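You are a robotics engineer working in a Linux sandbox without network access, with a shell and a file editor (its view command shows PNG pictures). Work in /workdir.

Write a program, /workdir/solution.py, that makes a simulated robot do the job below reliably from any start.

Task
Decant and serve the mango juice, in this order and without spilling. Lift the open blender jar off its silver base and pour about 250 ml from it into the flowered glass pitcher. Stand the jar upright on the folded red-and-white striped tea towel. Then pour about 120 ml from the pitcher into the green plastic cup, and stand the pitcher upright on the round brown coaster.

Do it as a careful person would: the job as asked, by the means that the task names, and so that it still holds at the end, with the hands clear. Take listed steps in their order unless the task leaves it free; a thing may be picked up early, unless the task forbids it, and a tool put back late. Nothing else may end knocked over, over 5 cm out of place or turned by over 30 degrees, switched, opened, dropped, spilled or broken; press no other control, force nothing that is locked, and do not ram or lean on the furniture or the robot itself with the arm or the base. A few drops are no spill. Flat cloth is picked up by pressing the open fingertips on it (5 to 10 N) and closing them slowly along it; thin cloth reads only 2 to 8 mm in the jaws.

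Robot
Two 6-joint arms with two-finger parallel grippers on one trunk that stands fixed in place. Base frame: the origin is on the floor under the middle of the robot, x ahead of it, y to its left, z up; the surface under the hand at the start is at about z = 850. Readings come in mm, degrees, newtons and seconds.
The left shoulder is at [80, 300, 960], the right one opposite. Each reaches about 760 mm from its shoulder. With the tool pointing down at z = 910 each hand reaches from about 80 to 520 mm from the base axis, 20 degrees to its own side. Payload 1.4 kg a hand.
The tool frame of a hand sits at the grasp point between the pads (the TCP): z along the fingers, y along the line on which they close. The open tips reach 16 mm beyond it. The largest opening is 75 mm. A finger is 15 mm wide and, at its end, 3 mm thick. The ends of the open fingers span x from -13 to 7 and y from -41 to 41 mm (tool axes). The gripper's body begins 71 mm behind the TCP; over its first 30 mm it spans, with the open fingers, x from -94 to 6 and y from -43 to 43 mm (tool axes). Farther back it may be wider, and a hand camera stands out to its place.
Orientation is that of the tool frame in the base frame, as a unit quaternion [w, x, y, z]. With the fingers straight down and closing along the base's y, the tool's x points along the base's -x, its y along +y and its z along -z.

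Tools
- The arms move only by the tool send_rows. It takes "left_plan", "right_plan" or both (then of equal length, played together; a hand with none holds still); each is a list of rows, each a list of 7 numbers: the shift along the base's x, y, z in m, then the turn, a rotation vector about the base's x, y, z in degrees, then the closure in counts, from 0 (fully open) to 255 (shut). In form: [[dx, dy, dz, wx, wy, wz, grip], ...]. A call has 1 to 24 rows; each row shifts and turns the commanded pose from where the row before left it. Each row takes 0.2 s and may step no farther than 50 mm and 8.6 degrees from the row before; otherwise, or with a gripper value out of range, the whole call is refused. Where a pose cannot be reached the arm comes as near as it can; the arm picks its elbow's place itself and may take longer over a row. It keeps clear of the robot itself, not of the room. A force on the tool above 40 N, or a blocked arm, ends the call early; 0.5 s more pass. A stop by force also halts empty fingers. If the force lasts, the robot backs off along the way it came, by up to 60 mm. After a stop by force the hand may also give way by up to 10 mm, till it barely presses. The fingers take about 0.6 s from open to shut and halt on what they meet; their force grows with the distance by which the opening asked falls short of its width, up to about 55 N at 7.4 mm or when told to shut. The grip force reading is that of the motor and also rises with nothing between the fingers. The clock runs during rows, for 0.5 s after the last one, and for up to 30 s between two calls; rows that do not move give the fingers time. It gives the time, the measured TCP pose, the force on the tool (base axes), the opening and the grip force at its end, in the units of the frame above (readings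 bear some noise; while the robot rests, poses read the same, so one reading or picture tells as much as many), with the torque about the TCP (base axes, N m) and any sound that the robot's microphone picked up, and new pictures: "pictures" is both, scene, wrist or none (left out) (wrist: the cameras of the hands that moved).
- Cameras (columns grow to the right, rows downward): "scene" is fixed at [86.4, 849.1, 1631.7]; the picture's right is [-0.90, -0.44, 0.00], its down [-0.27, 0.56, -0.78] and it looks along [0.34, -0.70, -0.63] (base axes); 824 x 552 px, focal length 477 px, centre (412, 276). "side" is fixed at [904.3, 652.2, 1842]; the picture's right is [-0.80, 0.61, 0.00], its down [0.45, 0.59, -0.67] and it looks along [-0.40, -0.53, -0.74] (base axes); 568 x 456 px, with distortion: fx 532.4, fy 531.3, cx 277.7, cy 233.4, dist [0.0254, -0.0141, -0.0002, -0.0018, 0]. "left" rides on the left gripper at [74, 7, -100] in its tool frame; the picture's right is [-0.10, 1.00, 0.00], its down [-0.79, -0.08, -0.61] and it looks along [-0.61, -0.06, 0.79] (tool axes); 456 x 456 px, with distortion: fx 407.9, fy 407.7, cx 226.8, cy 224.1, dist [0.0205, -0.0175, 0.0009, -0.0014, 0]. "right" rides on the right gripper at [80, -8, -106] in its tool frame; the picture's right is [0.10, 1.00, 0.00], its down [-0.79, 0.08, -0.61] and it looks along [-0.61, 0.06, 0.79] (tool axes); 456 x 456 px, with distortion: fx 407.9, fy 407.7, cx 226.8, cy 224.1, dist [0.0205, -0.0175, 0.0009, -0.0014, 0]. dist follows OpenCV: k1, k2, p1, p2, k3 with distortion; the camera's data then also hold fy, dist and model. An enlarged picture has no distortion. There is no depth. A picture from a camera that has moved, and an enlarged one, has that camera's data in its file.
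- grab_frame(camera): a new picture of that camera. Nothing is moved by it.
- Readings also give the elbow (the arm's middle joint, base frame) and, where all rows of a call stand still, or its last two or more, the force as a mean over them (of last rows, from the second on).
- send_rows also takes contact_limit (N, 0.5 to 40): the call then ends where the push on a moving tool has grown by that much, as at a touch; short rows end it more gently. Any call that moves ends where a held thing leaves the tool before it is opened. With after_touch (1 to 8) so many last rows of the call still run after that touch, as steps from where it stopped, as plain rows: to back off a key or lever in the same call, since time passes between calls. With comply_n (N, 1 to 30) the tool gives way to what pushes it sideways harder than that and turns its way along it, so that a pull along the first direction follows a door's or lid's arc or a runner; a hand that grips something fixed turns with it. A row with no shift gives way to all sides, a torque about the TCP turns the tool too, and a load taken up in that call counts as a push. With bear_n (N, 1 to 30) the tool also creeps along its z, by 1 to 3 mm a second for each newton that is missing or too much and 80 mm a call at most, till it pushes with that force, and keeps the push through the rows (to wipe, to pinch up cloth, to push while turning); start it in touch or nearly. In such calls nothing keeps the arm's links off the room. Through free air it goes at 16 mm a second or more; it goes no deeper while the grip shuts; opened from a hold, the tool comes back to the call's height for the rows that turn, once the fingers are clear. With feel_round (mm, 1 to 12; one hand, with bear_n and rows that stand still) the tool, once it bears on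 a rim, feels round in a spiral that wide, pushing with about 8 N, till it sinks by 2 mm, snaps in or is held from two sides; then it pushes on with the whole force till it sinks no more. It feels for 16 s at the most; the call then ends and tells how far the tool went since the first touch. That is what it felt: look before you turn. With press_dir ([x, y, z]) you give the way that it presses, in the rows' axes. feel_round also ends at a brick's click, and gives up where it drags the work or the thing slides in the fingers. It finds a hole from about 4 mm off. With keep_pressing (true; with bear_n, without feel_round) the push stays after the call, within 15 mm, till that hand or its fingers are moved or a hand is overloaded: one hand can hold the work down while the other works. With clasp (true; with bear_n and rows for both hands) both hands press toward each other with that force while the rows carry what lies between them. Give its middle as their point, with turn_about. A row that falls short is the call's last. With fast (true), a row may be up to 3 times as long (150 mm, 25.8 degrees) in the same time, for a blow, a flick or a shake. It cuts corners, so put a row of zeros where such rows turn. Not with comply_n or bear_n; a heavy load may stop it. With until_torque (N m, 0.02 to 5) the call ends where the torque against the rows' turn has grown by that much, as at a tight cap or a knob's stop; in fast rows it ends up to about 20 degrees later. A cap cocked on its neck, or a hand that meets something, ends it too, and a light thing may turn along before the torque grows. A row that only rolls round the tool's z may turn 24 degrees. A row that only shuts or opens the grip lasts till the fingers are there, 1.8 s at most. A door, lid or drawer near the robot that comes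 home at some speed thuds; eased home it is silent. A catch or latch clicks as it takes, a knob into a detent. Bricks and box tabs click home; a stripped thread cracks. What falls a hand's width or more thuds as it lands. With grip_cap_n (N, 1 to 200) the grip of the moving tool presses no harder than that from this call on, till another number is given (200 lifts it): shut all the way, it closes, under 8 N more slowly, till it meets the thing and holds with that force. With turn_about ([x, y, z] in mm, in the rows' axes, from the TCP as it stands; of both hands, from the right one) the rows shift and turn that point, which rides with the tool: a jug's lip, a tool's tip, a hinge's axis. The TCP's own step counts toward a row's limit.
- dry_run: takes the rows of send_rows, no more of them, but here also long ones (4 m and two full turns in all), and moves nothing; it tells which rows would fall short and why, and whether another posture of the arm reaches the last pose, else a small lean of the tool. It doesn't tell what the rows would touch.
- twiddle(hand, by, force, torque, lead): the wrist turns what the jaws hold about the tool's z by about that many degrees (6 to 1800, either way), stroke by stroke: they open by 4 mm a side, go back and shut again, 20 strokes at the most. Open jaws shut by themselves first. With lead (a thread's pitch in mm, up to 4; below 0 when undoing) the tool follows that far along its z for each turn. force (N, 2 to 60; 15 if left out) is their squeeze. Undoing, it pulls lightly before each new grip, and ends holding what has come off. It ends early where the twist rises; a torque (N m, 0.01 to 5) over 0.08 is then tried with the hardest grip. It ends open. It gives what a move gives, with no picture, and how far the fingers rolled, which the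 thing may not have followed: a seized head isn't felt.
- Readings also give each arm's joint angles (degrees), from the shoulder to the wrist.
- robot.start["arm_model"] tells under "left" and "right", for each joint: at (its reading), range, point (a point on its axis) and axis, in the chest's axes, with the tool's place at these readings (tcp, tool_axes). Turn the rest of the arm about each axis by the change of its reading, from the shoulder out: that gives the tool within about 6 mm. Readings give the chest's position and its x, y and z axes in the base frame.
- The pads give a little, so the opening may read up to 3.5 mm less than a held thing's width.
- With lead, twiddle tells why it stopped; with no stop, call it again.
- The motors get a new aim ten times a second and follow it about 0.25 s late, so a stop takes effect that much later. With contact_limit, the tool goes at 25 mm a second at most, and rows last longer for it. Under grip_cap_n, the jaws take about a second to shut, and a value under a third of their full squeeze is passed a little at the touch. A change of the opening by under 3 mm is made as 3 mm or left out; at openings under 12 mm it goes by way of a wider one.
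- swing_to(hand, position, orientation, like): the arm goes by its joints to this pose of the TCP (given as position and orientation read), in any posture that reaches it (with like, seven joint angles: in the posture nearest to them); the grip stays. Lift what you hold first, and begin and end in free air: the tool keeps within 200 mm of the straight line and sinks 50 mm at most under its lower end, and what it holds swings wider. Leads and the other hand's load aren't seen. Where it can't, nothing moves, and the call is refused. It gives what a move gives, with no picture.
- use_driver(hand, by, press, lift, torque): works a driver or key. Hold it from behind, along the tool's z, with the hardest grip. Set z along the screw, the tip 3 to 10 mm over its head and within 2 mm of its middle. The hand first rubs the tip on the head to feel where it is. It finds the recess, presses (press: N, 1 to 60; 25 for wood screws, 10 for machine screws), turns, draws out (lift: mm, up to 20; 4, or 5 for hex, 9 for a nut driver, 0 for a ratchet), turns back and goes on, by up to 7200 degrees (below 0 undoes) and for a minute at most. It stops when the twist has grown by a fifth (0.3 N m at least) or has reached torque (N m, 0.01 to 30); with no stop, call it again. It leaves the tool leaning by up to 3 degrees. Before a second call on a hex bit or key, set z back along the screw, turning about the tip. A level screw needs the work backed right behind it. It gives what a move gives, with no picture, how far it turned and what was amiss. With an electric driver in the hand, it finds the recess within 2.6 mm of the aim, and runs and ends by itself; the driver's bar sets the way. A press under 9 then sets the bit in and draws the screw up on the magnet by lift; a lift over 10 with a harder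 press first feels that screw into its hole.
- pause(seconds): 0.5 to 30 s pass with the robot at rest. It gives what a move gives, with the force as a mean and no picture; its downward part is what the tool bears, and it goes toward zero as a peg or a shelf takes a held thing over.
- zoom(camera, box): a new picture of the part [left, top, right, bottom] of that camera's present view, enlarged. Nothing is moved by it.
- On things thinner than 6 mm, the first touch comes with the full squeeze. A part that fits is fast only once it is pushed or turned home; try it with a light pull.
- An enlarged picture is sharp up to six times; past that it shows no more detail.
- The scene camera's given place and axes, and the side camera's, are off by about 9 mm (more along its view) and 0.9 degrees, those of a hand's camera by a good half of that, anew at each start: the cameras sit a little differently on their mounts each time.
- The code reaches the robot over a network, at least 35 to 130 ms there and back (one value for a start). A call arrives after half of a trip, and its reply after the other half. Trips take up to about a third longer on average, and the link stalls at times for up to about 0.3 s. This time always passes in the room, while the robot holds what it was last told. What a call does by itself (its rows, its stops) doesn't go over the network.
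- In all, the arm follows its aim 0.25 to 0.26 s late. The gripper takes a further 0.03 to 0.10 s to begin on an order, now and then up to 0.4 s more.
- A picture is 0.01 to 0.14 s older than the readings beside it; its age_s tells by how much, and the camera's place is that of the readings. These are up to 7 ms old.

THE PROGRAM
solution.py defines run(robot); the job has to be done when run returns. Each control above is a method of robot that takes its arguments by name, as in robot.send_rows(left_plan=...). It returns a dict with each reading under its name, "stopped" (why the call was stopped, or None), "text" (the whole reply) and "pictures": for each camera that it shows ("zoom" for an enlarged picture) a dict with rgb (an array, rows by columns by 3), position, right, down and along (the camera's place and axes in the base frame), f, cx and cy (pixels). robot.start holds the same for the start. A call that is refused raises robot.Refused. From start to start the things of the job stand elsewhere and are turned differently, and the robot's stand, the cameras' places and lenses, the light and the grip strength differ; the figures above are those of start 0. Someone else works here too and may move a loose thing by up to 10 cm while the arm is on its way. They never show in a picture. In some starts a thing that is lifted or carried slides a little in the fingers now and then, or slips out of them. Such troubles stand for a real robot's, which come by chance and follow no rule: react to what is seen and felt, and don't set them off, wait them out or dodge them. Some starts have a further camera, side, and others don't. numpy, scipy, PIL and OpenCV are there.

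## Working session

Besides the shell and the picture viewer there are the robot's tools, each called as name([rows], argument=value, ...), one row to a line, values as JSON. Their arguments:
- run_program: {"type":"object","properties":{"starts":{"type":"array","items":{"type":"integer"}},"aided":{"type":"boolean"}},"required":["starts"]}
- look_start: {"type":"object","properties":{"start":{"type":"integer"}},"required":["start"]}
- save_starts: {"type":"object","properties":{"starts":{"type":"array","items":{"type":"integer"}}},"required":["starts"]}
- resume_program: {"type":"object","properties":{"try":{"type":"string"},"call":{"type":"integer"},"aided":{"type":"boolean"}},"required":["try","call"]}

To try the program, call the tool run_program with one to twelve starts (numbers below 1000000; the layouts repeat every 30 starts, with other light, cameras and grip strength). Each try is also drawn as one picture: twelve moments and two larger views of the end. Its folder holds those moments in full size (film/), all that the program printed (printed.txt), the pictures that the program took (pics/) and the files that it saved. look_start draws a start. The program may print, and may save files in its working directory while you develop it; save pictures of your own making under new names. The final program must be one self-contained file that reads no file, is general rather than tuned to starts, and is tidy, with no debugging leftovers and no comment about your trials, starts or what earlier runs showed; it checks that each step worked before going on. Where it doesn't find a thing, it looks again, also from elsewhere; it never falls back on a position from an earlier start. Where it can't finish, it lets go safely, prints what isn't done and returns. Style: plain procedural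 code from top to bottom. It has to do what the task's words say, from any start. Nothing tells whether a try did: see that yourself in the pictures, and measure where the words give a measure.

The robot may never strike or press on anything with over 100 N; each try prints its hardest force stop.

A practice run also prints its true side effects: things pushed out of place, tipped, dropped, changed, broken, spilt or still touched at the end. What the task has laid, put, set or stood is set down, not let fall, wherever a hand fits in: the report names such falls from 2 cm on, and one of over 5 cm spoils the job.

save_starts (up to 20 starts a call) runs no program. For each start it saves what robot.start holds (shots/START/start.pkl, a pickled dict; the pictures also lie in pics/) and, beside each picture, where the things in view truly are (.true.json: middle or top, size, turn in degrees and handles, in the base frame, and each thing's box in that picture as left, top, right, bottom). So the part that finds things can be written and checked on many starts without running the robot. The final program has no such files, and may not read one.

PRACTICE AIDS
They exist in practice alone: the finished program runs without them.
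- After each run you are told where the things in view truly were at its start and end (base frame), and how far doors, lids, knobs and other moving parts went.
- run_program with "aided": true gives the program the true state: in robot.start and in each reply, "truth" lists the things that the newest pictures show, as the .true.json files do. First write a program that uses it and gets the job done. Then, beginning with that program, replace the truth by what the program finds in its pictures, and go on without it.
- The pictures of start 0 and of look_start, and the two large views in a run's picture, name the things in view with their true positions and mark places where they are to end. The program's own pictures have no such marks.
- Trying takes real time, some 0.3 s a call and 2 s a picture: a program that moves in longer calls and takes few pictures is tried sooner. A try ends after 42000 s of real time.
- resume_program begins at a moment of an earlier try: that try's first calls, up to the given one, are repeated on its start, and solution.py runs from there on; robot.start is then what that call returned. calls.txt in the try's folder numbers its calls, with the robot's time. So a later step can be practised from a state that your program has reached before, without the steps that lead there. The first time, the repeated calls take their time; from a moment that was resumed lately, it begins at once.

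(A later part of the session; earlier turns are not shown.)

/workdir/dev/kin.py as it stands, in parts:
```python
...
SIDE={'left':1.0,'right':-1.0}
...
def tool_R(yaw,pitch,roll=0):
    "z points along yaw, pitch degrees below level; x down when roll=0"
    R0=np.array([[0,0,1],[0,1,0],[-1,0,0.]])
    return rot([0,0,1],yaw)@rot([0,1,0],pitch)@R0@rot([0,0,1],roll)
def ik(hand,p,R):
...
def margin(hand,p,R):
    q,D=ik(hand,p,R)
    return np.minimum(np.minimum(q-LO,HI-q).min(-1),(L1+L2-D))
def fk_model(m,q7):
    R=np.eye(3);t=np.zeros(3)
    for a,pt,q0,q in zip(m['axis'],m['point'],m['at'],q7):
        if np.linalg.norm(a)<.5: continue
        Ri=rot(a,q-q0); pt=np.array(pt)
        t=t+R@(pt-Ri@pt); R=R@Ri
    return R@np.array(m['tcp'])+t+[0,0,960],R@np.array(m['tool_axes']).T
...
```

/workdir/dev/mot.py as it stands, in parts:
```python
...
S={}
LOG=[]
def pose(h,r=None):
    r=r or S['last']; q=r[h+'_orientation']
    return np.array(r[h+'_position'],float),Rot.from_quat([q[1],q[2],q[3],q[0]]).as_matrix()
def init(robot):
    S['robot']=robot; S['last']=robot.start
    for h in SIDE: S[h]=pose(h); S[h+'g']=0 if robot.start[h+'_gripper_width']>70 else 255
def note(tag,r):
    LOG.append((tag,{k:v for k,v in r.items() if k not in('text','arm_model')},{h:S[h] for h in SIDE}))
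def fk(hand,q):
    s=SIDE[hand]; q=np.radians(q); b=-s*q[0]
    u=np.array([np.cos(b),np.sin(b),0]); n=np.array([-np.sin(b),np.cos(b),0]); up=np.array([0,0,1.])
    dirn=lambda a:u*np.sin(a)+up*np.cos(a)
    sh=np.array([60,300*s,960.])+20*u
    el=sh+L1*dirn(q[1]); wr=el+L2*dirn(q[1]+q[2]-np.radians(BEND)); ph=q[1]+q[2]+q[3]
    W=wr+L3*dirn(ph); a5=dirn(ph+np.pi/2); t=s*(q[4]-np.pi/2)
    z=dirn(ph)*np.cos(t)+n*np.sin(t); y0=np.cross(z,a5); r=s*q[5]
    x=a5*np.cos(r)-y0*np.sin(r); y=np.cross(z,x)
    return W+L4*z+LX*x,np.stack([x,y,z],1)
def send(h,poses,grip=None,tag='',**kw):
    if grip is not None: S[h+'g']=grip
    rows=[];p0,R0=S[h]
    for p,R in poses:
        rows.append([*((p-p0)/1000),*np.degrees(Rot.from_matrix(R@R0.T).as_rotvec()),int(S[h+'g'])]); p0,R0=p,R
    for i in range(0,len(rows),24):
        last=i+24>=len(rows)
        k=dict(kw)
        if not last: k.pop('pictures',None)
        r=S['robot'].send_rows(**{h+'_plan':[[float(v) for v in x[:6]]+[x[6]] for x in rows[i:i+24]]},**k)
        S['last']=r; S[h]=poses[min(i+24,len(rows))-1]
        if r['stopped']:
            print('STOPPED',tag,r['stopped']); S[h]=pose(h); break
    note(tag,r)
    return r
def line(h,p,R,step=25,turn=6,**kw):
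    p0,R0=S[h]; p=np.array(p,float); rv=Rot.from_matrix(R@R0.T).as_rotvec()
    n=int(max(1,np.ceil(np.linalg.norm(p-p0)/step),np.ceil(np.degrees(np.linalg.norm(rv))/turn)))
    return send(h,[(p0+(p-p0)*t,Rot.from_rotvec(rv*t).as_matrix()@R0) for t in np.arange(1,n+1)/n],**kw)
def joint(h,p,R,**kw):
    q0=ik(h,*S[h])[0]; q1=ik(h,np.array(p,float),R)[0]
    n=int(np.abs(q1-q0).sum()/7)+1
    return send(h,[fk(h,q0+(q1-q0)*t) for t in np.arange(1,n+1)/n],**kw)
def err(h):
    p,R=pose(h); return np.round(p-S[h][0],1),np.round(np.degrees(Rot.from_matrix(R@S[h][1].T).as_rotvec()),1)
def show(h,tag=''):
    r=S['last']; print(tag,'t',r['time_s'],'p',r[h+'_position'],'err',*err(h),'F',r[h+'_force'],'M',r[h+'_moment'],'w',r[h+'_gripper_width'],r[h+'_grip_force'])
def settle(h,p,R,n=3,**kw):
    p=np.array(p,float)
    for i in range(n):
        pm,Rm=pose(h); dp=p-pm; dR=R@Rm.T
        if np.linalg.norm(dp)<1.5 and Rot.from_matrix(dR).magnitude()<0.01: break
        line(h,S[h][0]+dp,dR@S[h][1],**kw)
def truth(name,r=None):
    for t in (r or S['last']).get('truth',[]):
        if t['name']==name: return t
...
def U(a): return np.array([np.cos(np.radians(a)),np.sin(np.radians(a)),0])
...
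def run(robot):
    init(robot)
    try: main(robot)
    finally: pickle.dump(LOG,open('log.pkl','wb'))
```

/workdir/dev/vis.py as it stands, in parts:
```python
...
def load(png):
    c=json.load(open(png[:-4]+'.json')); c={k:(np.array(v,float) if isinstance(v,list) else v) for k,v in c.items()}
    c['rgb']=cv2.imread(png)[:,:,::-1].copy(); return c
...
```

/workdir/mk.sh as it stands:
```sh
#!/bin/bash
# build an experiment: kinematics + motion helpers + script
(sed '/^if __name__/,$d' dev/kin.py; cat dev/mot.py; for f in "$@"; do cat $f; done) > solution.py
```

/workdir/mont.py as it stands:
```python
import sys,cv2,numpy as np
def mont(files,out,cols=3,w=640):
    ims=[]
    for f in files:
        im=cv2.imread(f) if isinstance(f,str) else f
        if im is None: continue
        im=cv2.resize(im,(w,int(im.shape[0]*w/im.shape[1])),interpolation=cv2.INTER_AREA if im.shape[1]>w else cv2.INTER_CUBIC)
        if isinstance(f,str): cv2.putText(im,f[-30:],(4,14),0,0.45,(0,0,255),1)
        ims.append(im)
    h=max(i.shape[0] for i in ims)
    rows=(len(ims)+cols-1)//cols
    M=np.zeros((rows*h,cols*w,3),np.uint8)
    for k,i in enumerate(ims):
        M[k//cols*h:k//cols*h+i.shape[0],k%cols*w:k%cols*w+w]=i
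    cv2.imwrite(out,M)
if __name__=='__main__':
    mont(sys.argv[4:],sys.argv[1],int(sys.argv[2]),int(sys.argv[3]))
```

run_program(starts=[3], aided=true)

```text
start 3: the program ran to its end; ended at 79 s after 45 calls; force stops 0; side effects: blender base tipped; spilled 226 ml or g; blender base was pushed out of place; blender jar is still touched; something was spilt; picture: runs/005_start3/film.png
truly, at the start (base frame, mm): blender jar middle [777.0, 220.0, 1116.0], turned 123.0 degrees; flowered glass pitcher middle [539.0, 72.0, 958.0], turned 101.0 degrees; folded tea towel middle [469.0, 348.0, 858.0], turned 93.0 degrees; plastic cup middle [535.0, -108.0, 900.0], turned -18.0 degrees; coaster middle [378.0, 166.0, 853.0], turned -175.0 degrees; drinking glass middle [625.0, -250.0, 912.0], turned -70.0 degrees; drinking glass middle [640.0, -370.0, 912.0], turned -50.0 degrees; drinking glass middle [635.0, -130.0, 912.0], turned -90.0 degrees; drinking glass middle [650.0, -500.0, 912.0], turned -30.0 degrees; blender speed dial middle [695.0, 200.0, 936.0], turned to 0.0 degrees (shut 0.0, open 120.0); mango middle [718.0, 448.0, 883.0], turned -28.0 degrees; blender base middle [790.0, 200.0, 931.0], turned -90.0 degrees; mango middle [750.0, 527.0, 884.0], turned -20.0 degrees; left counter cupboard door middle [364.0, 143.0, 485.0], turned to 0.0 degrees (shut 0.0, open 108.0); green tray middle [781.0, 514.0, 864.0], turned -115.0 degrees; top counter drawer middle [563.0, 690.0, 735.0], slid to 0.0 (shut 0.0, open 475.0)
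truly, at the end (base frame, mm): blender jar middle [543.0, 263.0, 1002.0], turned 92.0 degrees; flowered glass pitcher middle [537.0, 70.0, 958.0], turned 103.0 degrees; folded tea towel middle [469.0, 348.0, 858.0], turned 93.0 degrees; plastic cup middle [535.0, -108.0, 900.0], turned -18.0 degrees; coaster middle [378.0, 166.0, 853.0], turned -175.0 degrees; blender rotor middle [548.0, 250.0, 924.0], turned to -1.3 degrees (shut 0.0, open 360.0); drive coupling middle [635.0, 214.0, 980.0], turned to 0.0 degrees (shut 0.0, open 360.0); drinking glass middle [625.0, -250.0, 912.0], turned -70.0 degrees; blender base middle [690.0, 202.0, 955.0], turned -101.0 degrees; blender speed dial middle [648.0, 206.0, 870.0], turned to -0.0 degrees (shut 0.0, open 120.0); drinking glass middle [640.0, -370.0, 912.0], turned -50.0 degrees; mango middle [718.0, 448.0, 883.0], turned -28.0 degrees; drinking glass middle [635.0, -130.0, 912.0], turned -90.0 degrees; drinking glass middle [650.0, -500.0, 912.0], turned -30.0 degrees; mango middle [750.0, 527.0, 884.0], turned -20.0 degrees; green tray middle [781.0, 514.0, 864.0], turned -115.0 degrees
truly, parts that move: blender speed dial turns from 0 (shut) to 120 (open) degrees: 0 at the start, 0 to 0.1 on the way, -0 at the end; left counter cupboard door turns from 0 (shut) to 108 (open) degrees: 0 at the start, 0 to 0 on the way, 0 at the end; top counter drawer slides from 0 (shut) to 475 (open) mm: 0 at the start, 0 to 0 on the way, 0 at the end; drive coupling turns from 0 (shut) to 360 (open) degrees: 0 at the start, 0 to 0 on the way, 0 at the end; blender rotor turns from 0 (shut) to 360 (open) degrees: -1.3 at the start, -1.3 to -1.3 on the way, -1.3 at the end
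re': [552.0, 222.0, 1099.0], 'yaw': 59.0, 'tilt': 73, 'foot_top_z': [979.0, 1218.0], 'handles': [[544.0, 217.0, 1186.0]]}
th76 t 52.0 p [543.9, 225.8, 1171.5] err [ -3.2  15.1 -78.8] [ 1.3 15.1  3.5] F [-7.1, 4.0, -7.4] M [-0.34, 0.69, -0.03] w 11.7 53.5
     {'centre': [546.0, 230.0, 1092.0], 'yaw': 42.0, 'tilt': 75, 'foot_top_z': [974.0, 1210.0], 'handles': [[542.0, 218.0, 1179.0]]}
th78 t 56.2 p [545.6, 221.9, 1172.7] err [ -1.5  16.2 -82.4] [ 1.7 15.2  3.2] F [-8.9, 6.1, -8.7] M [-0.33, 0.56, -0.1] w 11.7 53.8
     {'centre': [547.0, 230.0, 1094.0], 'yaw': 33.0, 'tilt': 77, 'foot_top_z': [977.0, 1210.0], 'handles': [[544.0, 214.0, 1180.0]]}
th80 t 60.7 p [548.2, 214.8, 1178.5] err [  1.1  14.2 -81.2] [ 2.7 14.8  2.8] F [-5.8, 4.8, -7.6] M [-0.21, 0.43, -0.13] w 11.7 54.1
     {'centre': [551.0, 226.0, 1100.0], 'yaw': 22.0, 'tilt': 79, 'foot_top_z': [985.0, 1214.0], 'handles': [[547.0, 206.0, 1185.0]]}
th82 t 65.1 p [549.3, 205.8, 1184.0] err [  2.2  10.5 -80.2] [ 2.5 14.5  2.1] F [-6.7, 5.8, -9.7] M [-0.17, 0.32, -0.09] w 11.7 53.9
     {'centre': [553.0, 220.0, 1106.0], 'yaw': 14.0, 'tilt': 81, 'foot_top_z': [994.0, 1218.0], 'handles': [[547.0, 197.0, 1190.0]]}
th84 t 69.5 p [550.4, 197.3, 1190.1] err [  3.3   7.4 -78.3] [ 2.2 14.   1.7] F [-5.5, 5.1, -9.4] M [-0.2, 0.26, -0.16] w 11.7 54.5
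     {'centre': [555.0, 212.0, 1112.0], 'yaw': 6.0, 'tilt': 82, 'foot_top_z': [1002.0, 1222.0], 'handles': [[549.0, 188.0, 1196.0]]}
th65 t 71.8 p [548.9, 255.2, 1164.1] err [  1.8  20.5 -62. ] [ 4.2 11.8  5.8] F [1.0, -1.0, 1.0] M [0.47, 0.55, 0.5] w 11.7 54.4
     {'centre': [557.0, 251.0, 1087.0], 'yaw': 72.0, 'tilt': 72, 'foot_top_z': [962.0, 1211.0], 'handles': [[548.0, 249.0, 1174.0]]}
th50 t 73.6 p [548.3, 300.5, 1145.3] err [  1.2  22.9 -74.6] [ 3.9 14.3  5.7] F [2.2, 0.2, -1.7] M [0.63, 0.57, 0.42] w 11.7 54.0
     {'centre': [556.0, 278.0, 1071.0], 'yaw': 81.0, 'tilt': 59, 'foot_top_z': [926.0, 1215.0], 'handles': [[548.0, 297.0, 1156.0]]}
th25 t 76.1 p [543.1, 344.0, 1115.2] err [ -4.   31.9 -79.8] [ 5.1 15.7  7.3] F [3.2, 3.6, -2.3] M [0.87, 0.91, 0.2] w 11.7 54.2
     {'centre': [553.0, 298.0, 1054.0], 'yaw': 91.0, 'tilt': 38, 'foot_top_z': [899.0, 1210.0], 'handles': [[543.0, 345.0, 1127.0]]}
th0 t 78.6 p [536.9, 334.3, 1035.4] err [-10.2   9.5 -78.6] [ 3.5 15.8  1.9] F [-4.5, 1.5, -4.1] M [0.76, 0.38, -0.26] w 11.7 53.7
     {'centre': [543.0, 263.0, 1002.0], 'yaw': 92.0, 'tilt': 9, 'foot_top_z': [870.0, 1133.0], 'handles': [[538.0, 338.0, 1047.0]]}
```

```bash
cd /workdir; head -32 runs/005_start3/printed.txt
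```

```text
35.33801616805346
pre t 17.6 p [677.6, 252.6, 1131.1] err [-2.8 -2.9  1.9] [-0.1  0.1 -0.8] F [-6.0, 1.6, -0.8] M [-0.02, 0.03, -0.09] w 43.9 0.1
pre t 19.3 p [710.5, 277.6, 1134.1] err [-3.5  0.4  4.9] [ 0.1 -0.5  0.1] F [-13.1, 2.3, -3.2] M [0.01, -0.06, 0.07] w 43.9 0.2
in t 20.7 p [734.3, 293.8, 1134.2] err [-4.8  0.2  5. ] [ 0.1 -0.5  0.1] F [-8.8, -0.1, -1.2] M [0.01, -0.01, 0.08] w 43.9 0.0
     {'centre': [777.0, 220.0, 1116.0], 'yaw': 123.0, 'tilt': 0, 'foot_top_z': [1000.0, 1232.0], 'handles': [[733.0, 288.0, 1150.0]]}
shut t 22.6 p [737.6, 287.4, 1136.4] err [-1.5 -6.2  7.2] [-1.1 -2.1 -1.2] F [-6.2, 1.0, -1.2] M [-0.38, -0.03, -0.25] w 11.7 53.9
     {'centre': [775.0, 221.0, 1117.0], 'yaw': 124.0, 'tilt': 1, 'foot_top_z': [1000.0, 1234.0], 'handles': [[730.0, 288.0, 1151.0]]}
lift t 24.1 p [740.3, 287.5, 1139.6] err [ 1.2 -6.1 -9.6] [-1.6 -0.2 -1.3] F [-8.2, 1.3, -4.7] M [-0.08, -0.64, 0.41] w 11.7 53.6
     {'centre': [777.0, 221.0, 1118.0], 'yaw': 124.0, 'tilt': 2, 'foot_top_z': [999.0, 1237.0], 'handles': [[734.0, 288.0, 1153.0]]}
lift t 25.7 p [744.6, 286.2, 1145.4] err [  5.5  -7.4 -23.8] [-1.2  2.  -1.3] F [5.9, -0.9, -3.2] M [0.03, -0.46, 0.34] w 11.7 53.9
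     {'centre': [781.0, 220.0, 1120.0], 'yaw': 123.0, 'tilt': 4, 'foot_top_z': [997.0, 1243.0], 'handles': [[739.0, 287.0, 1158.0]]}
lift t 27.2 p [748.4, 285.2, 1149.1] err [  9.3  -8.4 -40.1] [-0.8  3.9 -1.4] F [-6.9, 1.7, -8.9] M [0.1, -0.67, 0.47] w 11.7 53.3
     {'centre': [784.0, 219.0, 1122.0], 'yaw': 123.0, 'tilt': 5, 'foot_top_z': [996.0, 1248.0], 'handles': [[743.0, 285.0, 1162.0]]}
moved t 31.2 p [565.2, 295.6, 1137.5] err [  7.5  -7.5 -56.5] [ 1.6 10.  -1.5] F [10.0, -2.1, -3.7] M [0.15, -0.13, 0.06] w 11.7 53.8
     {'centre': [597.0, 223.0, 1115.0], 'yaw': 101.0, 'tilt': 35, 'foot_top_z': [976.0, 1255.0], 'handles': [[564.0, 295.0, 1152.0]]}
59.09635389481798
th25 t 33.6 p [550.0, 295.0, 1148.8] err [  2.9 -17.1 -46.2] [-1.7  8.6 -3.7] F [2.1, -1.8, -1.9] M [-0.14, 0.32, -0.25] w 11.7 54.1
     {'centre': [563.0, 227.0, 1104.0], 'yaw': 85.0, 'tilt': 43, 'foot_top_z': [948.0, 1259.0], 'handles': [[548.0, 289.0, 1163.0]]}
64.66907928821934
th50 t 36.1 p [547.6, 257.5, 1166.8] err [  0.5 -20.1 -53.1] [-1.6  9.8 -4.6] F [-6.6, -0.8, -6.1] M [-0.33, 0.35, -0.36] w 11.7 54.0
     {'centre': [556.0, 215.0, 1099.0], 'yaw': 78.0, 'tilt': 57, 'foot_top_z': [948.0, 1251.0], 'handles': [[545.0, 248.0, 1180.0]]}
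52.310816745061885
th65 t 38.0 p [545.6, 240.2, 1164.5] err [ -1.5   5.5 -61.6] [-1.1 11.5  0.8] F [-3.6, 2.6, -3.2] M [-0.57, 0.78, -0.34] w 11.7 54.0
     {'centre': [555.0, 224.0, 1089.0], 'yaw': 73.0, 'tilt': 67, 'foot_top_z': [954.0, 1223.0], 'handles': [[544.0, 233.0, 1175.0]]}
47.343553117894814
th70 t 39.0 p [546.9, 230.0, 1172.5] err [ -0.2   5.5 -62.4] [-1.1 11.1  0.9] F [-6.5, 2.4, -6.1] M [-0.52, 0.45, -0.02] w 11.7 54.1
     {'centre': [555.0, 220.0, 1095.0], 'yaw': 69.0, 'tilt': 71, 'foot_top_z': [968.0, 1222.0], 'handles': [[545.0, 222.0, 1182.0]]}
th72 t 43.5 p [546.3, 227.2, 1174.4] err [ -0.8   7.2 -65.8] [-1.1 12.2  1.6] F [-5.2, 3.6, -6.3] M [-0.51, 0.59, -0.11] w 11.7 54.4
     {'centre': [553.0, 221.0, 1097.0], 'yaw': 64.0, 'tilt': 72, 'foot_top_z': [973.0, 1220.0], 'handles': [[544.0, 220.0, 1184.0]]}
th74 t 47.6 p [545.9, 224.1, 1176.8] err [ -1.2   8.7 -68.5] [-0.8 12.7  1.9] F [-8.1, 4.1, -6.6] M [-0.58, 0.67, -0.12] w 11.7 53.9
     {'centre': [552.0, 222.0, 1099.0], 'yaw': 59.0, 'tilt': 73, 'foot_top_z': [979.0, 1218.0], 'handles': [[544.0, 217.0, 1186.0]]}
th76 t 52.0 p [543.9, 225.8, 1171.5] err [ -3.2  15.1 -78.8] [ 1.3 15.1  3.5] F [-7.1, 4.0, -7.4] M [-0.34, 0.69, -0.03] w 11.7 53.5
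```

View /workdir/runs/005_start3/film.png

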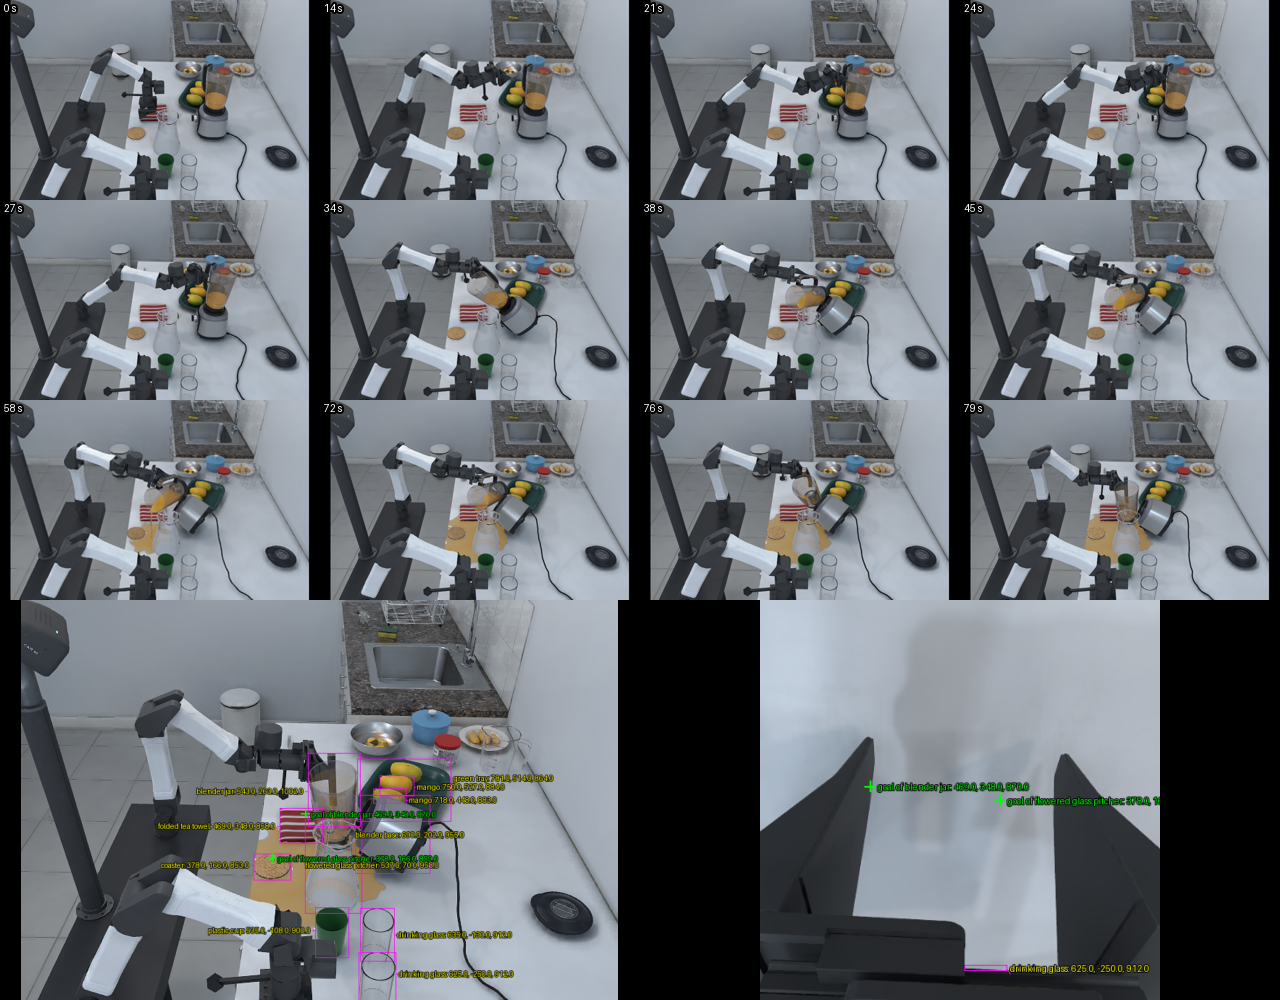

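```bash
cd /workdir; cat > dev/jl.py <<'E'
import sys,pickle; sys.path.insert(0,'dev')
from kin import *
np.set_printoptions(suppress=True,linewidth=200,precision=1)
L=pickle.load(open(sys.argv[1]+'/log.pkl','rb')); h=sys.argv[2]
for tag,r,c in L:
    if h+'_joint angles' not in r: continue
    q=np.delete(np.array(r[h+'_joint angles']),2); qc=ik(h,*c[h])[0]
    print(f"{r['time_s']:6.1f}",q,'cmd-meas',qc-q,np.array(r[h+'_force']),np.round(r[h+'_moment'],2).tolist())
E
python3 dev/jl.py runs/005_start3 left; cd runs/005_start3/pics;  python3 /workdir/mont.py /workdir/v/a.jpg 5 380 $(ls *left.png | head -10)
```

```text
   1.4 [-0.2 25.1 73.8 81.8 90.1 -0.3] cmd-meas [-0.1 -0.6 -0.5  0.3  0.   0. ] [-1.1 -0.5 -2.6] [0.03, -0.04, -0.03]
   8.9 [ 22.4 -27.9 109.6  20.9 121.8   6.1] cmd-meas [ 0.1 -0.3  0.4 -0.9  0.2  0.2] [ 0.3  1.9 -1.1] [0.04, -0.01, -0.11]
  16.0 [ 16.8  35.4  79.2 -39.1 138.2 -10.8] cmd-meas [-0.3  0.8 -0.6 -0.9  0.3 -0.7] [-8.2  1.4 -0.8] [0.0, 0.06, -0.05]
  16.8 [ 16.6  36.1  78.8 -40.6 138.4 -12. ] cmd-meas [-0.3  1.  -0.9 -0.3  0.5 -0.2] [-6.5  2.  -0.3] [0.01, 0.04, -0.08]
  17.6 [ 16.6  36.1  78.8 -40.6 138.4 -12. ] cmd-meas [-0.3  1.  -0.9 -0.3  0.5 -0.2] [-6.   1.6 -0.8] [-0.02, 0.03, -0.09]
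  19.3 [ 13.1  42.8  67.2 -35.8 135.8 -11.3] cmd-meas [-0.1  0.9 -0.8  0.7 -0.1  0.4] [-13.1   2.3  -3.2] [0.01, -0.06, 0.07]
  20.7 [ 10.8  48.6  57.  -30.8 133.6 -10.5] cmd-meas [-0.1  1.4 -1.8  1.2 -0.1  0.4] [-8.8 -0.1 -1.2] [0.01, -0.01, 0.08]
  22.6 [ 11.1  49.1  56.3 -31.2 133.   -8.9] cmd-meas [-0.4  0.9 -1.1  1.6  0.5 -1.2] [-6.2  1.  -1.2] [-0.38, -0.03, -0.25]
  24.1 [ 11.   49.7  52.6 -25.6 132.9  -7.8] cmd-meas [-0.3  0.4 -2.1  0.7  0.6 -2.3] [-8.2  1.3 -4.7] [-0.08, -0.64, 0.41]
  25.7 [ 11.   51.7  45.8 -18.5 132.8  -7.8] cmd-meas [-0.3 -0.8 -1.4 -1.2  0.7 -2.3] [ 5.9 -0.9 -3.2] [0.03, -0.46, 0.34]
  27.2 [ 11.   54.1  38.9 -12.2 132.6  -7.8] cmd-meas [-0.3 -1.3 -2.7 -1.2  0.9 -2.3] [-6.9  1.7 -8.9] [0.1, -0.67, 0.47]
  31.2 [  5.1  -0.1 114.  -24.3 103.3  -3.2] cmd-meas [-0.5 -2.8 -0.8 -6.3  1.1  0.6] [10.  -2.1 -3.7] [0.15, -0.13, 0.06]
  33.6 [ -0.1  -4.6 116.8 -22.9  82.1 -22.7] cmd-meas [-1.  -1.5 -0.9 -6.   2.6 -1.8] [ 2.1 -1.8 -1.9] [-0.14, 0.32, -0.25]
  36.1 [  6.9  -5.1 112.  -13.9  84.7 -47.5] cmd-meas [-0.9 -1.1 -1.7 -6.7  3.6 -2.7] [-6.6 -0.8 -6.1] [-0.33, 0.35, -0.36]
  38.0 [ 13.2  -3.8 109.7  -9.   94.9 -61.9] cmd-meas [ 0.7 -0.7 -2.2 -8.2 -0.1 -3.8] [-3.6  2.6 -3.2] [-0.57, 0.78, -0.34]
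  39.0 [ 15.   -3.1 107.6  -6.9  96.4 -66.5] cmd-meas [ 0.7 -0.8 -2.7 -7.6 -0.1 -4.2] [-6.5  2.4 -6.1] [-0.52, 0.45, -0.02]
  40.8 [ 15.9  -2.7 105.9  -4.3  97.7 -68.1] cmd-meas [ 0.6 -0.9 -2.5 -8.7 -0.7 -4.5] [-6.2  3.4 -5.6] [-0.5, 0.78, -0.05]
  45.0 [ 16.5  -2.4 104.5  -2.3  98.6 -69.9] cmd-meas [ 0.8 -0.8 -2.6 -9.2 -1.  -4.7] [-8.6  4.4 -7.1] [-0.61, 0.75, -0.19]
  49.4 [ 17.1  -1.9 102.9   2.  100.6 -72.7] cmd-meas [  1.   -0.9  -2.5 -12.1  -2.2  -3.9] [-8.9  5.  -7.9] [-0.28, 0.48, -0.21]
  53.6 [ 17.6  -1.3 102.2   2.6 100.7 -75.2] cmd-meas [  1.3  -1.   -3.3 -11.3  -1.6  -3.3] [-7.9  5.4 -8.9] [-0.29, 0.55, 0.0]
  58.0 [ 18.6  -0.3 100.1   4.  101.3 -77.8] cmd-meas [  1.1  -1.5  -2.8 -11.3  -1.4  -2.7] [-6.3  5.1 -9.3] [-0.2, 0.34, -0.14]
  62.4 [ 19.6   0.2  98.7   4.6 101.6 -79.6] cmd-meas [  1.   -1.5  -2.9 -10.6  -0.9  -2.8] [-6.2  5.7 -9.8] [-0.15, 0.45, -0.09]
  66.8 [ 20.7   1.   97.    5.5 102.2 -81.1] cmd-meas [  0.8  -1.7  -2.7 -10.2  -0.7  -3.2] [-6.4  4.1 -9.4] [-0.21, 0.22, -0.16]
  71.8 [ 13.3  -2.5 108.5  -7.8 100.2 -66.8] cmd-meas [ 0.6 -2.  -1.  -9.4 -5.4  1.1] [ 1. -1.  1.] [0.47, 0.55, 0.5]
  73.6 [  5.2  -3.7 111.6  -9.7  93.3 -52.7] cmd-meas [  0.8  -2.5  -1.3 -10.9  -5.    2.5] [ 2.2  0.2 -1.7] [0.63, 0.57, 0.42]
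  76.1 [ -2.4  -4.  117.4 -16.7  90.6 -30.2] cmd-meas [  1.3  -2.1  -1.5 -12.2  -5.9   5.7] [ 3.2  3.6 -2.3] [0.87, 0.91, 0.2]
  78.6 [ -4.8   0.5 132.  -36.8  86.9  -4. ] cmd-meas [  0.3  -1.3  -1.9 -12.5  -1.3   4.8] [-4.5  1.5 -4.1] [0.76, 0.38, -0.26]
```

View /workdir/v/a.jpg

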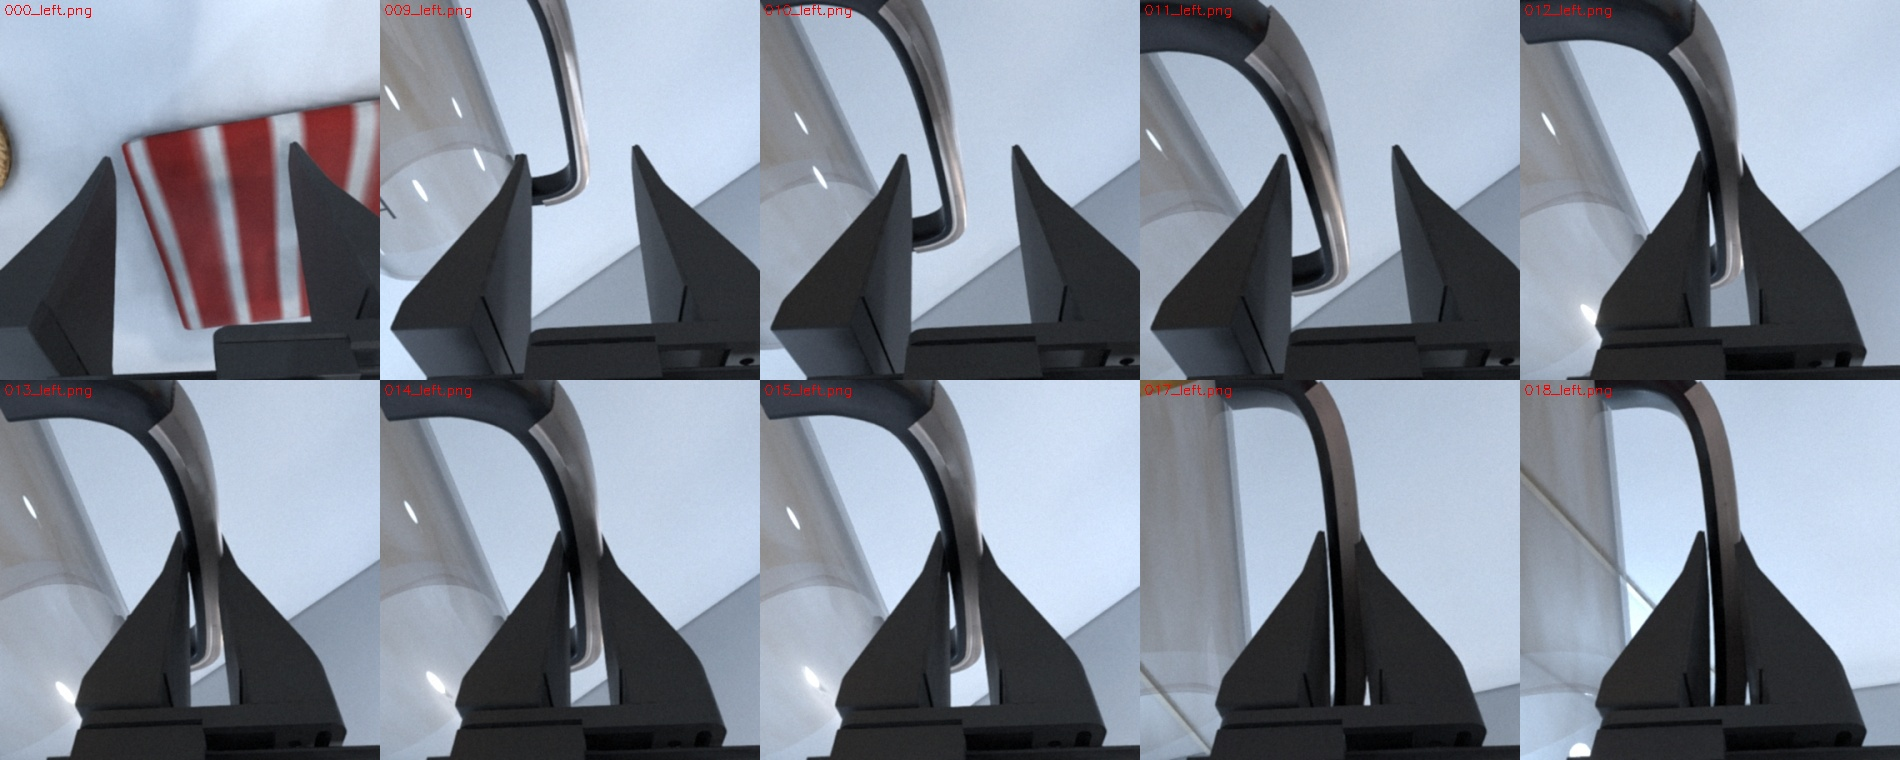

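```bash
cd /workdir; cat >> dev/kin.py <<'E'
E
python3 - <<'E'
import re
k=open('/workdir/dev/kin.py').read(); m=open('/workdir/dev/mot.py').read()
fk=m[m.index('def fk(hand'):m.index('def send(')]
m=m.replace(fk,'')
jac='''def jac(hand,q):
    p,R=fk(hand,q); J=np.zeros((6,6))
    for i in range(6):
        d=np.array(q,float); d[i]+=0.01; p2,R2=fk(hand,d)
        J[:3,i]=(p2-p)/1000/np.radians(0.01); J[3:,i]=Rot.from_matrix(R2@R.T).as_rotvec()/np.radians(0.01)
    return J
'''
k=k.replace("def fk_model",fk+jac+"def fk_model")
open('/workdir/dev/kin.py','w').write(k); open('/workdir/dev/mot.py','w').write(m)
E
cat > dev/stiff.py <<'E'
import sys,pickle; sys.path.insert(0,'dev')
from kin import *
np.set_printoptions(suppress=True,linewidth=200,precision=2)
L=pickle.load(open(sys.argv[1]+'/log.pkl','rb')); h=sys.argv[2]
A=[];B=[]
for tag,r,c in L:
    if h+'_joint angles' not in r: continue
    q=np.delete(np.array(r[h+'_joint angles']),2); qc=ik(h,*c[h])[0]
    tau=-jac(h,q).T@np.r_[r[h+'_force'],r[h+'_moment']]
    A.append(qc-q);B.append(tau)
    print(f"{r['time_s']:6.1f}",qc-q,tau)
A=np.radians(A);B=np.array(B)
print((A*B).sum(0)/(A*A).sum(0))
E
python3 dev/stiff.py runs/005_start3 left
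```

```text
   1.4 [-0.1  -0.56 -0.48  0.34  0.01  0.  ] [-0.2  -0.76 -0.73 -0.1   0.05  0.01]
   8.9 [ 0.11 -0.34  0.4  -0.85  0.16  0.22] [ 0.55 -0.24 -0.48 -0.27 -0.19  0.14]
  16.0 [-0.27  0.82 -0.63 -0.89  0.32 -0.7 ] [ 0.4   0.89 -0.77 -0.18 -0.91  0.27]
  16.8 [-0.29  0.96 -0.93 -0.26  0.5  -0.22] [ 0.84  0.95 -0.45 -0.05 -0.79  0.24]
  17.6 [-0.29  0.96 -0.93 -0.26  0.5  -0.22] [ 0.61  0.57 -0.63 -0.13 -0.71  0.18]
  19.3 [-0.11  0.93 -0.85  0.75 -0.09  0.39] [ 1.27  0.4  -1.6  -0.43 -1.69  0.39]
  20.7 [-0.07  1.36 -1.81  1.24 -0.09  0.39] [-0.04  0.74 -0.53 -0.15 -0.91  0.23]
  22.6 [-0.37  0.86 -1.11  1.64  0.51 -1.21] [ 0.35  0.43 -0.41 -0.07 -0.59 -0.19]
  24.1 [-0.27  0.37 -2.15  0.67  0.61 -2.31] [ 1.19 -0.93 -1.4  -0.26 -1.43 -0.09]
  25.7 [-0.27 -0.84 -1.36 -1.21  0.71 -2.31] [-0.2  -2.75 -1.12 -0.15  0.28 -0.34]
  27.2 [-0.27 -1.28 -2.69 -1.24  0.91 -2.31] [ 1.54 -3.88 -3.07 -1.2  -1.46  0.  ]
  31.2 [-0.46 -2.83 -0.76 -6.34  1.11  0.6 ] [-0.96 -3.47 -0.8  -0.33  0.55 -0.03]
  33.6 [-1.01 -1.54 -0.9  -5.96  2.6  -1.79] [-1.12 -1.61 -1.1  -0.7   0.54 -0.28]
  36.1 [-0.89 -1.07 -1.67 -6.67  3.63 -2.74] [-1.03 -1.83 -3.68 -2.05  0.54 -0.65]
  38.0 [ 0.7  -0.73 -2.18 -8.21 -0.09 -3.79] [ 0.71 -1.28 -2.42 -1.57 -0.05 -0.73]
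  39.0 [ 0.72 -0.8  -2.66 -7.57 -0.1  -4.16] [ 0.69 -1.7  -3.6  -2.04 -0.35 -0.83]
  40.8 [ 0.58 -0.86 -2.46 -8.68 -0.75 -4.53] [ 1.15 -1.76 -3.65 -2.25 -0.47 -0.82]
  45.0 [ 0.77 -0.78 -2.58 -9.21 -0.96 -4.7 ] [ 1.3  -1.81 -4.39 -2.67 -0.49 -0.97]
  49.4 [  0.98  -0.86  -2.5  -12.08  -2.24  -3.86] [ 1.55 -1.93 -4.64 -2.77 -0.61 -0.64]
  53.6 [  1.31  -1.    -3.33 -11.27  -1.59  -3.31] [ 2.01 -2.65 -5.12 -2.99 -0.82 -0.75]
  58.0 [  1.15  -1.49  -2.76 -11.3   -1.41  -2.65] [ 1.81 -2.98 -5.   -2.79 -0.61 -0.63]
  62.4 [  1.    -1.45  -2.9  -10.56  -0.91  -2.78] [ 2.12 -3.27 -5.3  -3.   -0.75 -0.64]
  66.8 [  0.77  -1.67  -2.73 -10.15  -0.68  -3.2 ] [ 1.19 -2.89 -4.81 -2.64 -0.41 -0.65]
  71.8 [ 0.6  -2.03 -0.98 -9.41 -5.39  1.11] [ 0.06 -0.42 -0.09 -0.36 -0.35  0.4 ]
  73.6 [  0.81  -2.47  -1.27 -10.87  -4.97   2.46] [ 0.52 -1.82 -1.28 -0.89 -0.46  0.5 ]
  76.1 [  1.29  -2.14  -1.5  -12.16  -5.9    5.71] [ 1.8  -2.46 -1.62 -1.19 -0.79  0.97]
  78.6 [  0.31  -1.34  -1.87 -12.52  -1.32   4.78] [ 0.61 -1.87 -3.01 -1.57 -0.11  0.85]
[70.58 73.78 81.24 11.08  6.88 10.49]
```

```bash
cd /workdir; python3 - <<'E'
m=open('/workdir/dev/mot.py').read()
a=m.index('def send('); b=m.index('def line(')
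m=m[:a]+'''KP=np.array([80,80,80,10,10,10.])
FR=np.array([.25,.7,.7,.7,.25,.35])
UP=np.array([0,0,1.])
def qm(h,r=None): return np.delete(np.array((r or S['last'])[h+'_joint angles']),2)
def sagq(h,q,wt,com):
    p,R=fk(h,q); F=wt*UP
    return np.degrees(jac(h,q).T@np.r_[F,np.cross(R@com/1000,F)]/KP)
def send(h,poses,grip=None,tag='',wt=None,**kw):
    if grip is not None: S[h+'g']=grip
    rows=[];p0,R0=S[h+'cmd']; w0=S[h+'wt']; w1=w0 if wt is None else wt; S[h+'wt']=w1
    q0=ik(h,*S[h])[0]; cm=[]
    for k,(p,R) in enumerate(poses):
        q=ik(h,p,R)[0]
        S[h+'fr']=np.clip(S[h+'fr']+(q-q0)*8,-1,1); q0=q
        pc,Rc=fk(h,q+sagq(h,q,w0+(w1-w0)*(k+1)/len(poses),S[h+'com'])+S[h+'bias']+FR*S[h+'fr'])
        rv=Rot.from_matrix(Rc@R0.T).as_rotvec()
        n=int(max(1,np.ceil(np.linalg.norm(pc-p0)/48),np.ceil(np.degrees(np.linalg.norm(rv))/8.4)))
        for i in range(n):
            rows.append([*((pc-p0)/1000/n),*np.degrees(rv/n),int(S[h+'g'])])
        p0,R0=pc,Rc
    for i in range(0,len(rows),24):
        last=i+24>=len(rows)
        k=dict(kw)
        if not last: k.pop('pictures',None)
        r=S['robot'].send_rows(**{h+'_plan':[[float(v) for v in x[:6]]+[x[6]] for x in rows[i:i+24]]},**k)
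        S['last']=r; S[h]=poses[-1]; S[h+'cmd']=(p0,R0)
        if r['stopped']:
            print('STOPPED',tag,r['stopped']); S[h]=S[h+'cmd']=pose(h); break
    note(tag,r)
    return r
'''+m[b:]
m=m.replace("S[h]=pose(h); S[h+'g']=0 if","S[h]=S[h+'cmd']=pose(h); S[h+'wt']=0; S[h+'com']=np.zeros(3); S[h+'bias']=np.zeros(6); S[h+'fr']=np.zeros(6); S[h+'g']=0 if")
m=m.replace("{h:S[h] for h in SIDE}","{h:S[h+'cmd'] for h in SIDE}|{h+'des':S[h] for h in SIDE}")
a=m.index('def settle('); b=m.index('def truth(')
m=m[:a]+'''def settle(h,n=3,gain=.7,**kw):
    for i in range(n):
        e=ik(h,*S[h])[0]-ik(h,*pose(h))[0]
        if np.linalg.norm(err(h)[0])<1.5 and np.linalg.norm(err(h)[1])<.6: break
        S[h+'bias']=S[h+'bias']+gain*e
        send(h,[S[h]]*2,**kw)
def G(w): return int(round(255*(1-w/75)))
def tr(name):
    t=truth(name)
    print('      ',t and [v for k,v in t.items() if k not in('name','size')])
'''+m[b:]
m=m.replace("r=S['last']; print(tag,'t',r['time_s'],'p',r[h+'_position'],'err',*err(h),'F',r[h+'_force'],'M',r[h+'_moment'],'w',r[h+'_gripper_width'],r[h+'_grip_force'])",
"r=S['last']; print(tag,'t',r['time_s'],'p',r[h+'_position'],'err',*err(h),'qerr',np.round(qm(h)-ik(h,*S[h])[0],1),'defl',np.round(ik(h,*S[h+'cmd'])[0]-qm(h),1),'w',r[h+'_gripper_width'])")
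m=m.replace("finally: pickle.dump(LOG,open('log.pkl','wb'))","finally: pickle.dump(LOG,open('log.pkl','wb')); print('.\\n'*900)")
open('/workdir/dev/mot.py','w').write(m)
E
cat > dev/e3.py <<'E'
def main(robot):
    P=truth('flowered glass pitcher'); c=np.array(P['centre'])-16.5*U(P['yaw'])
    J=truth('blender jar'); T=truth('folded tea towel'); ax=np.array([*J['centre'][:2],1000.])-24*U(123)
    h='left'; up=UP
    line(h,S[h][0]+[0,0,100],S[h][1])
    g=ax+105*U(123)+130*up+5*U(33); R=tool_R(33,-10); print(margin(h,g,R))
    joint(h,[400,250,1200],tool_R(10,10),grip=G(44)); show(h)
    joint(h,g-70*U(33),R); show(h,'pre')
    line(h,g,R,step=10); show(h,'in')
    send(h,[S[h]]*5,grip=255,pictures='scene'); show(h,'shut'); tr('blender jar')
    S[h]=pose(h); S[h+'com']=R.T@(ax+70*up+8*U(123)-g)
    for k in range(2,13):
        line(h,S[h][0]+1*up,S[h][1],wt=k,pictures='scene'); show(h,f'lift{k}'); tr('blender jar')
        if truth('blender jar')['foot_top_z'][0]>1004: break
    for k in range(6):
        line(h,S[h][0]+10*up,S[h][1],step=4,pictures='scene'); show(h,f'up'); tr('blender jar')
    for d in(-10,20,-20):
        line(h,S[h][0]+d*up,S[h][1],step=4,pictures='scene'); show(h,f'up'); tr('blender jar')
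    print(sagq(h,qm(h),1,S[h+'com']))
    tr('blender base')
E
./mk.sh dev/e3.py
```

```text
(no output)
```

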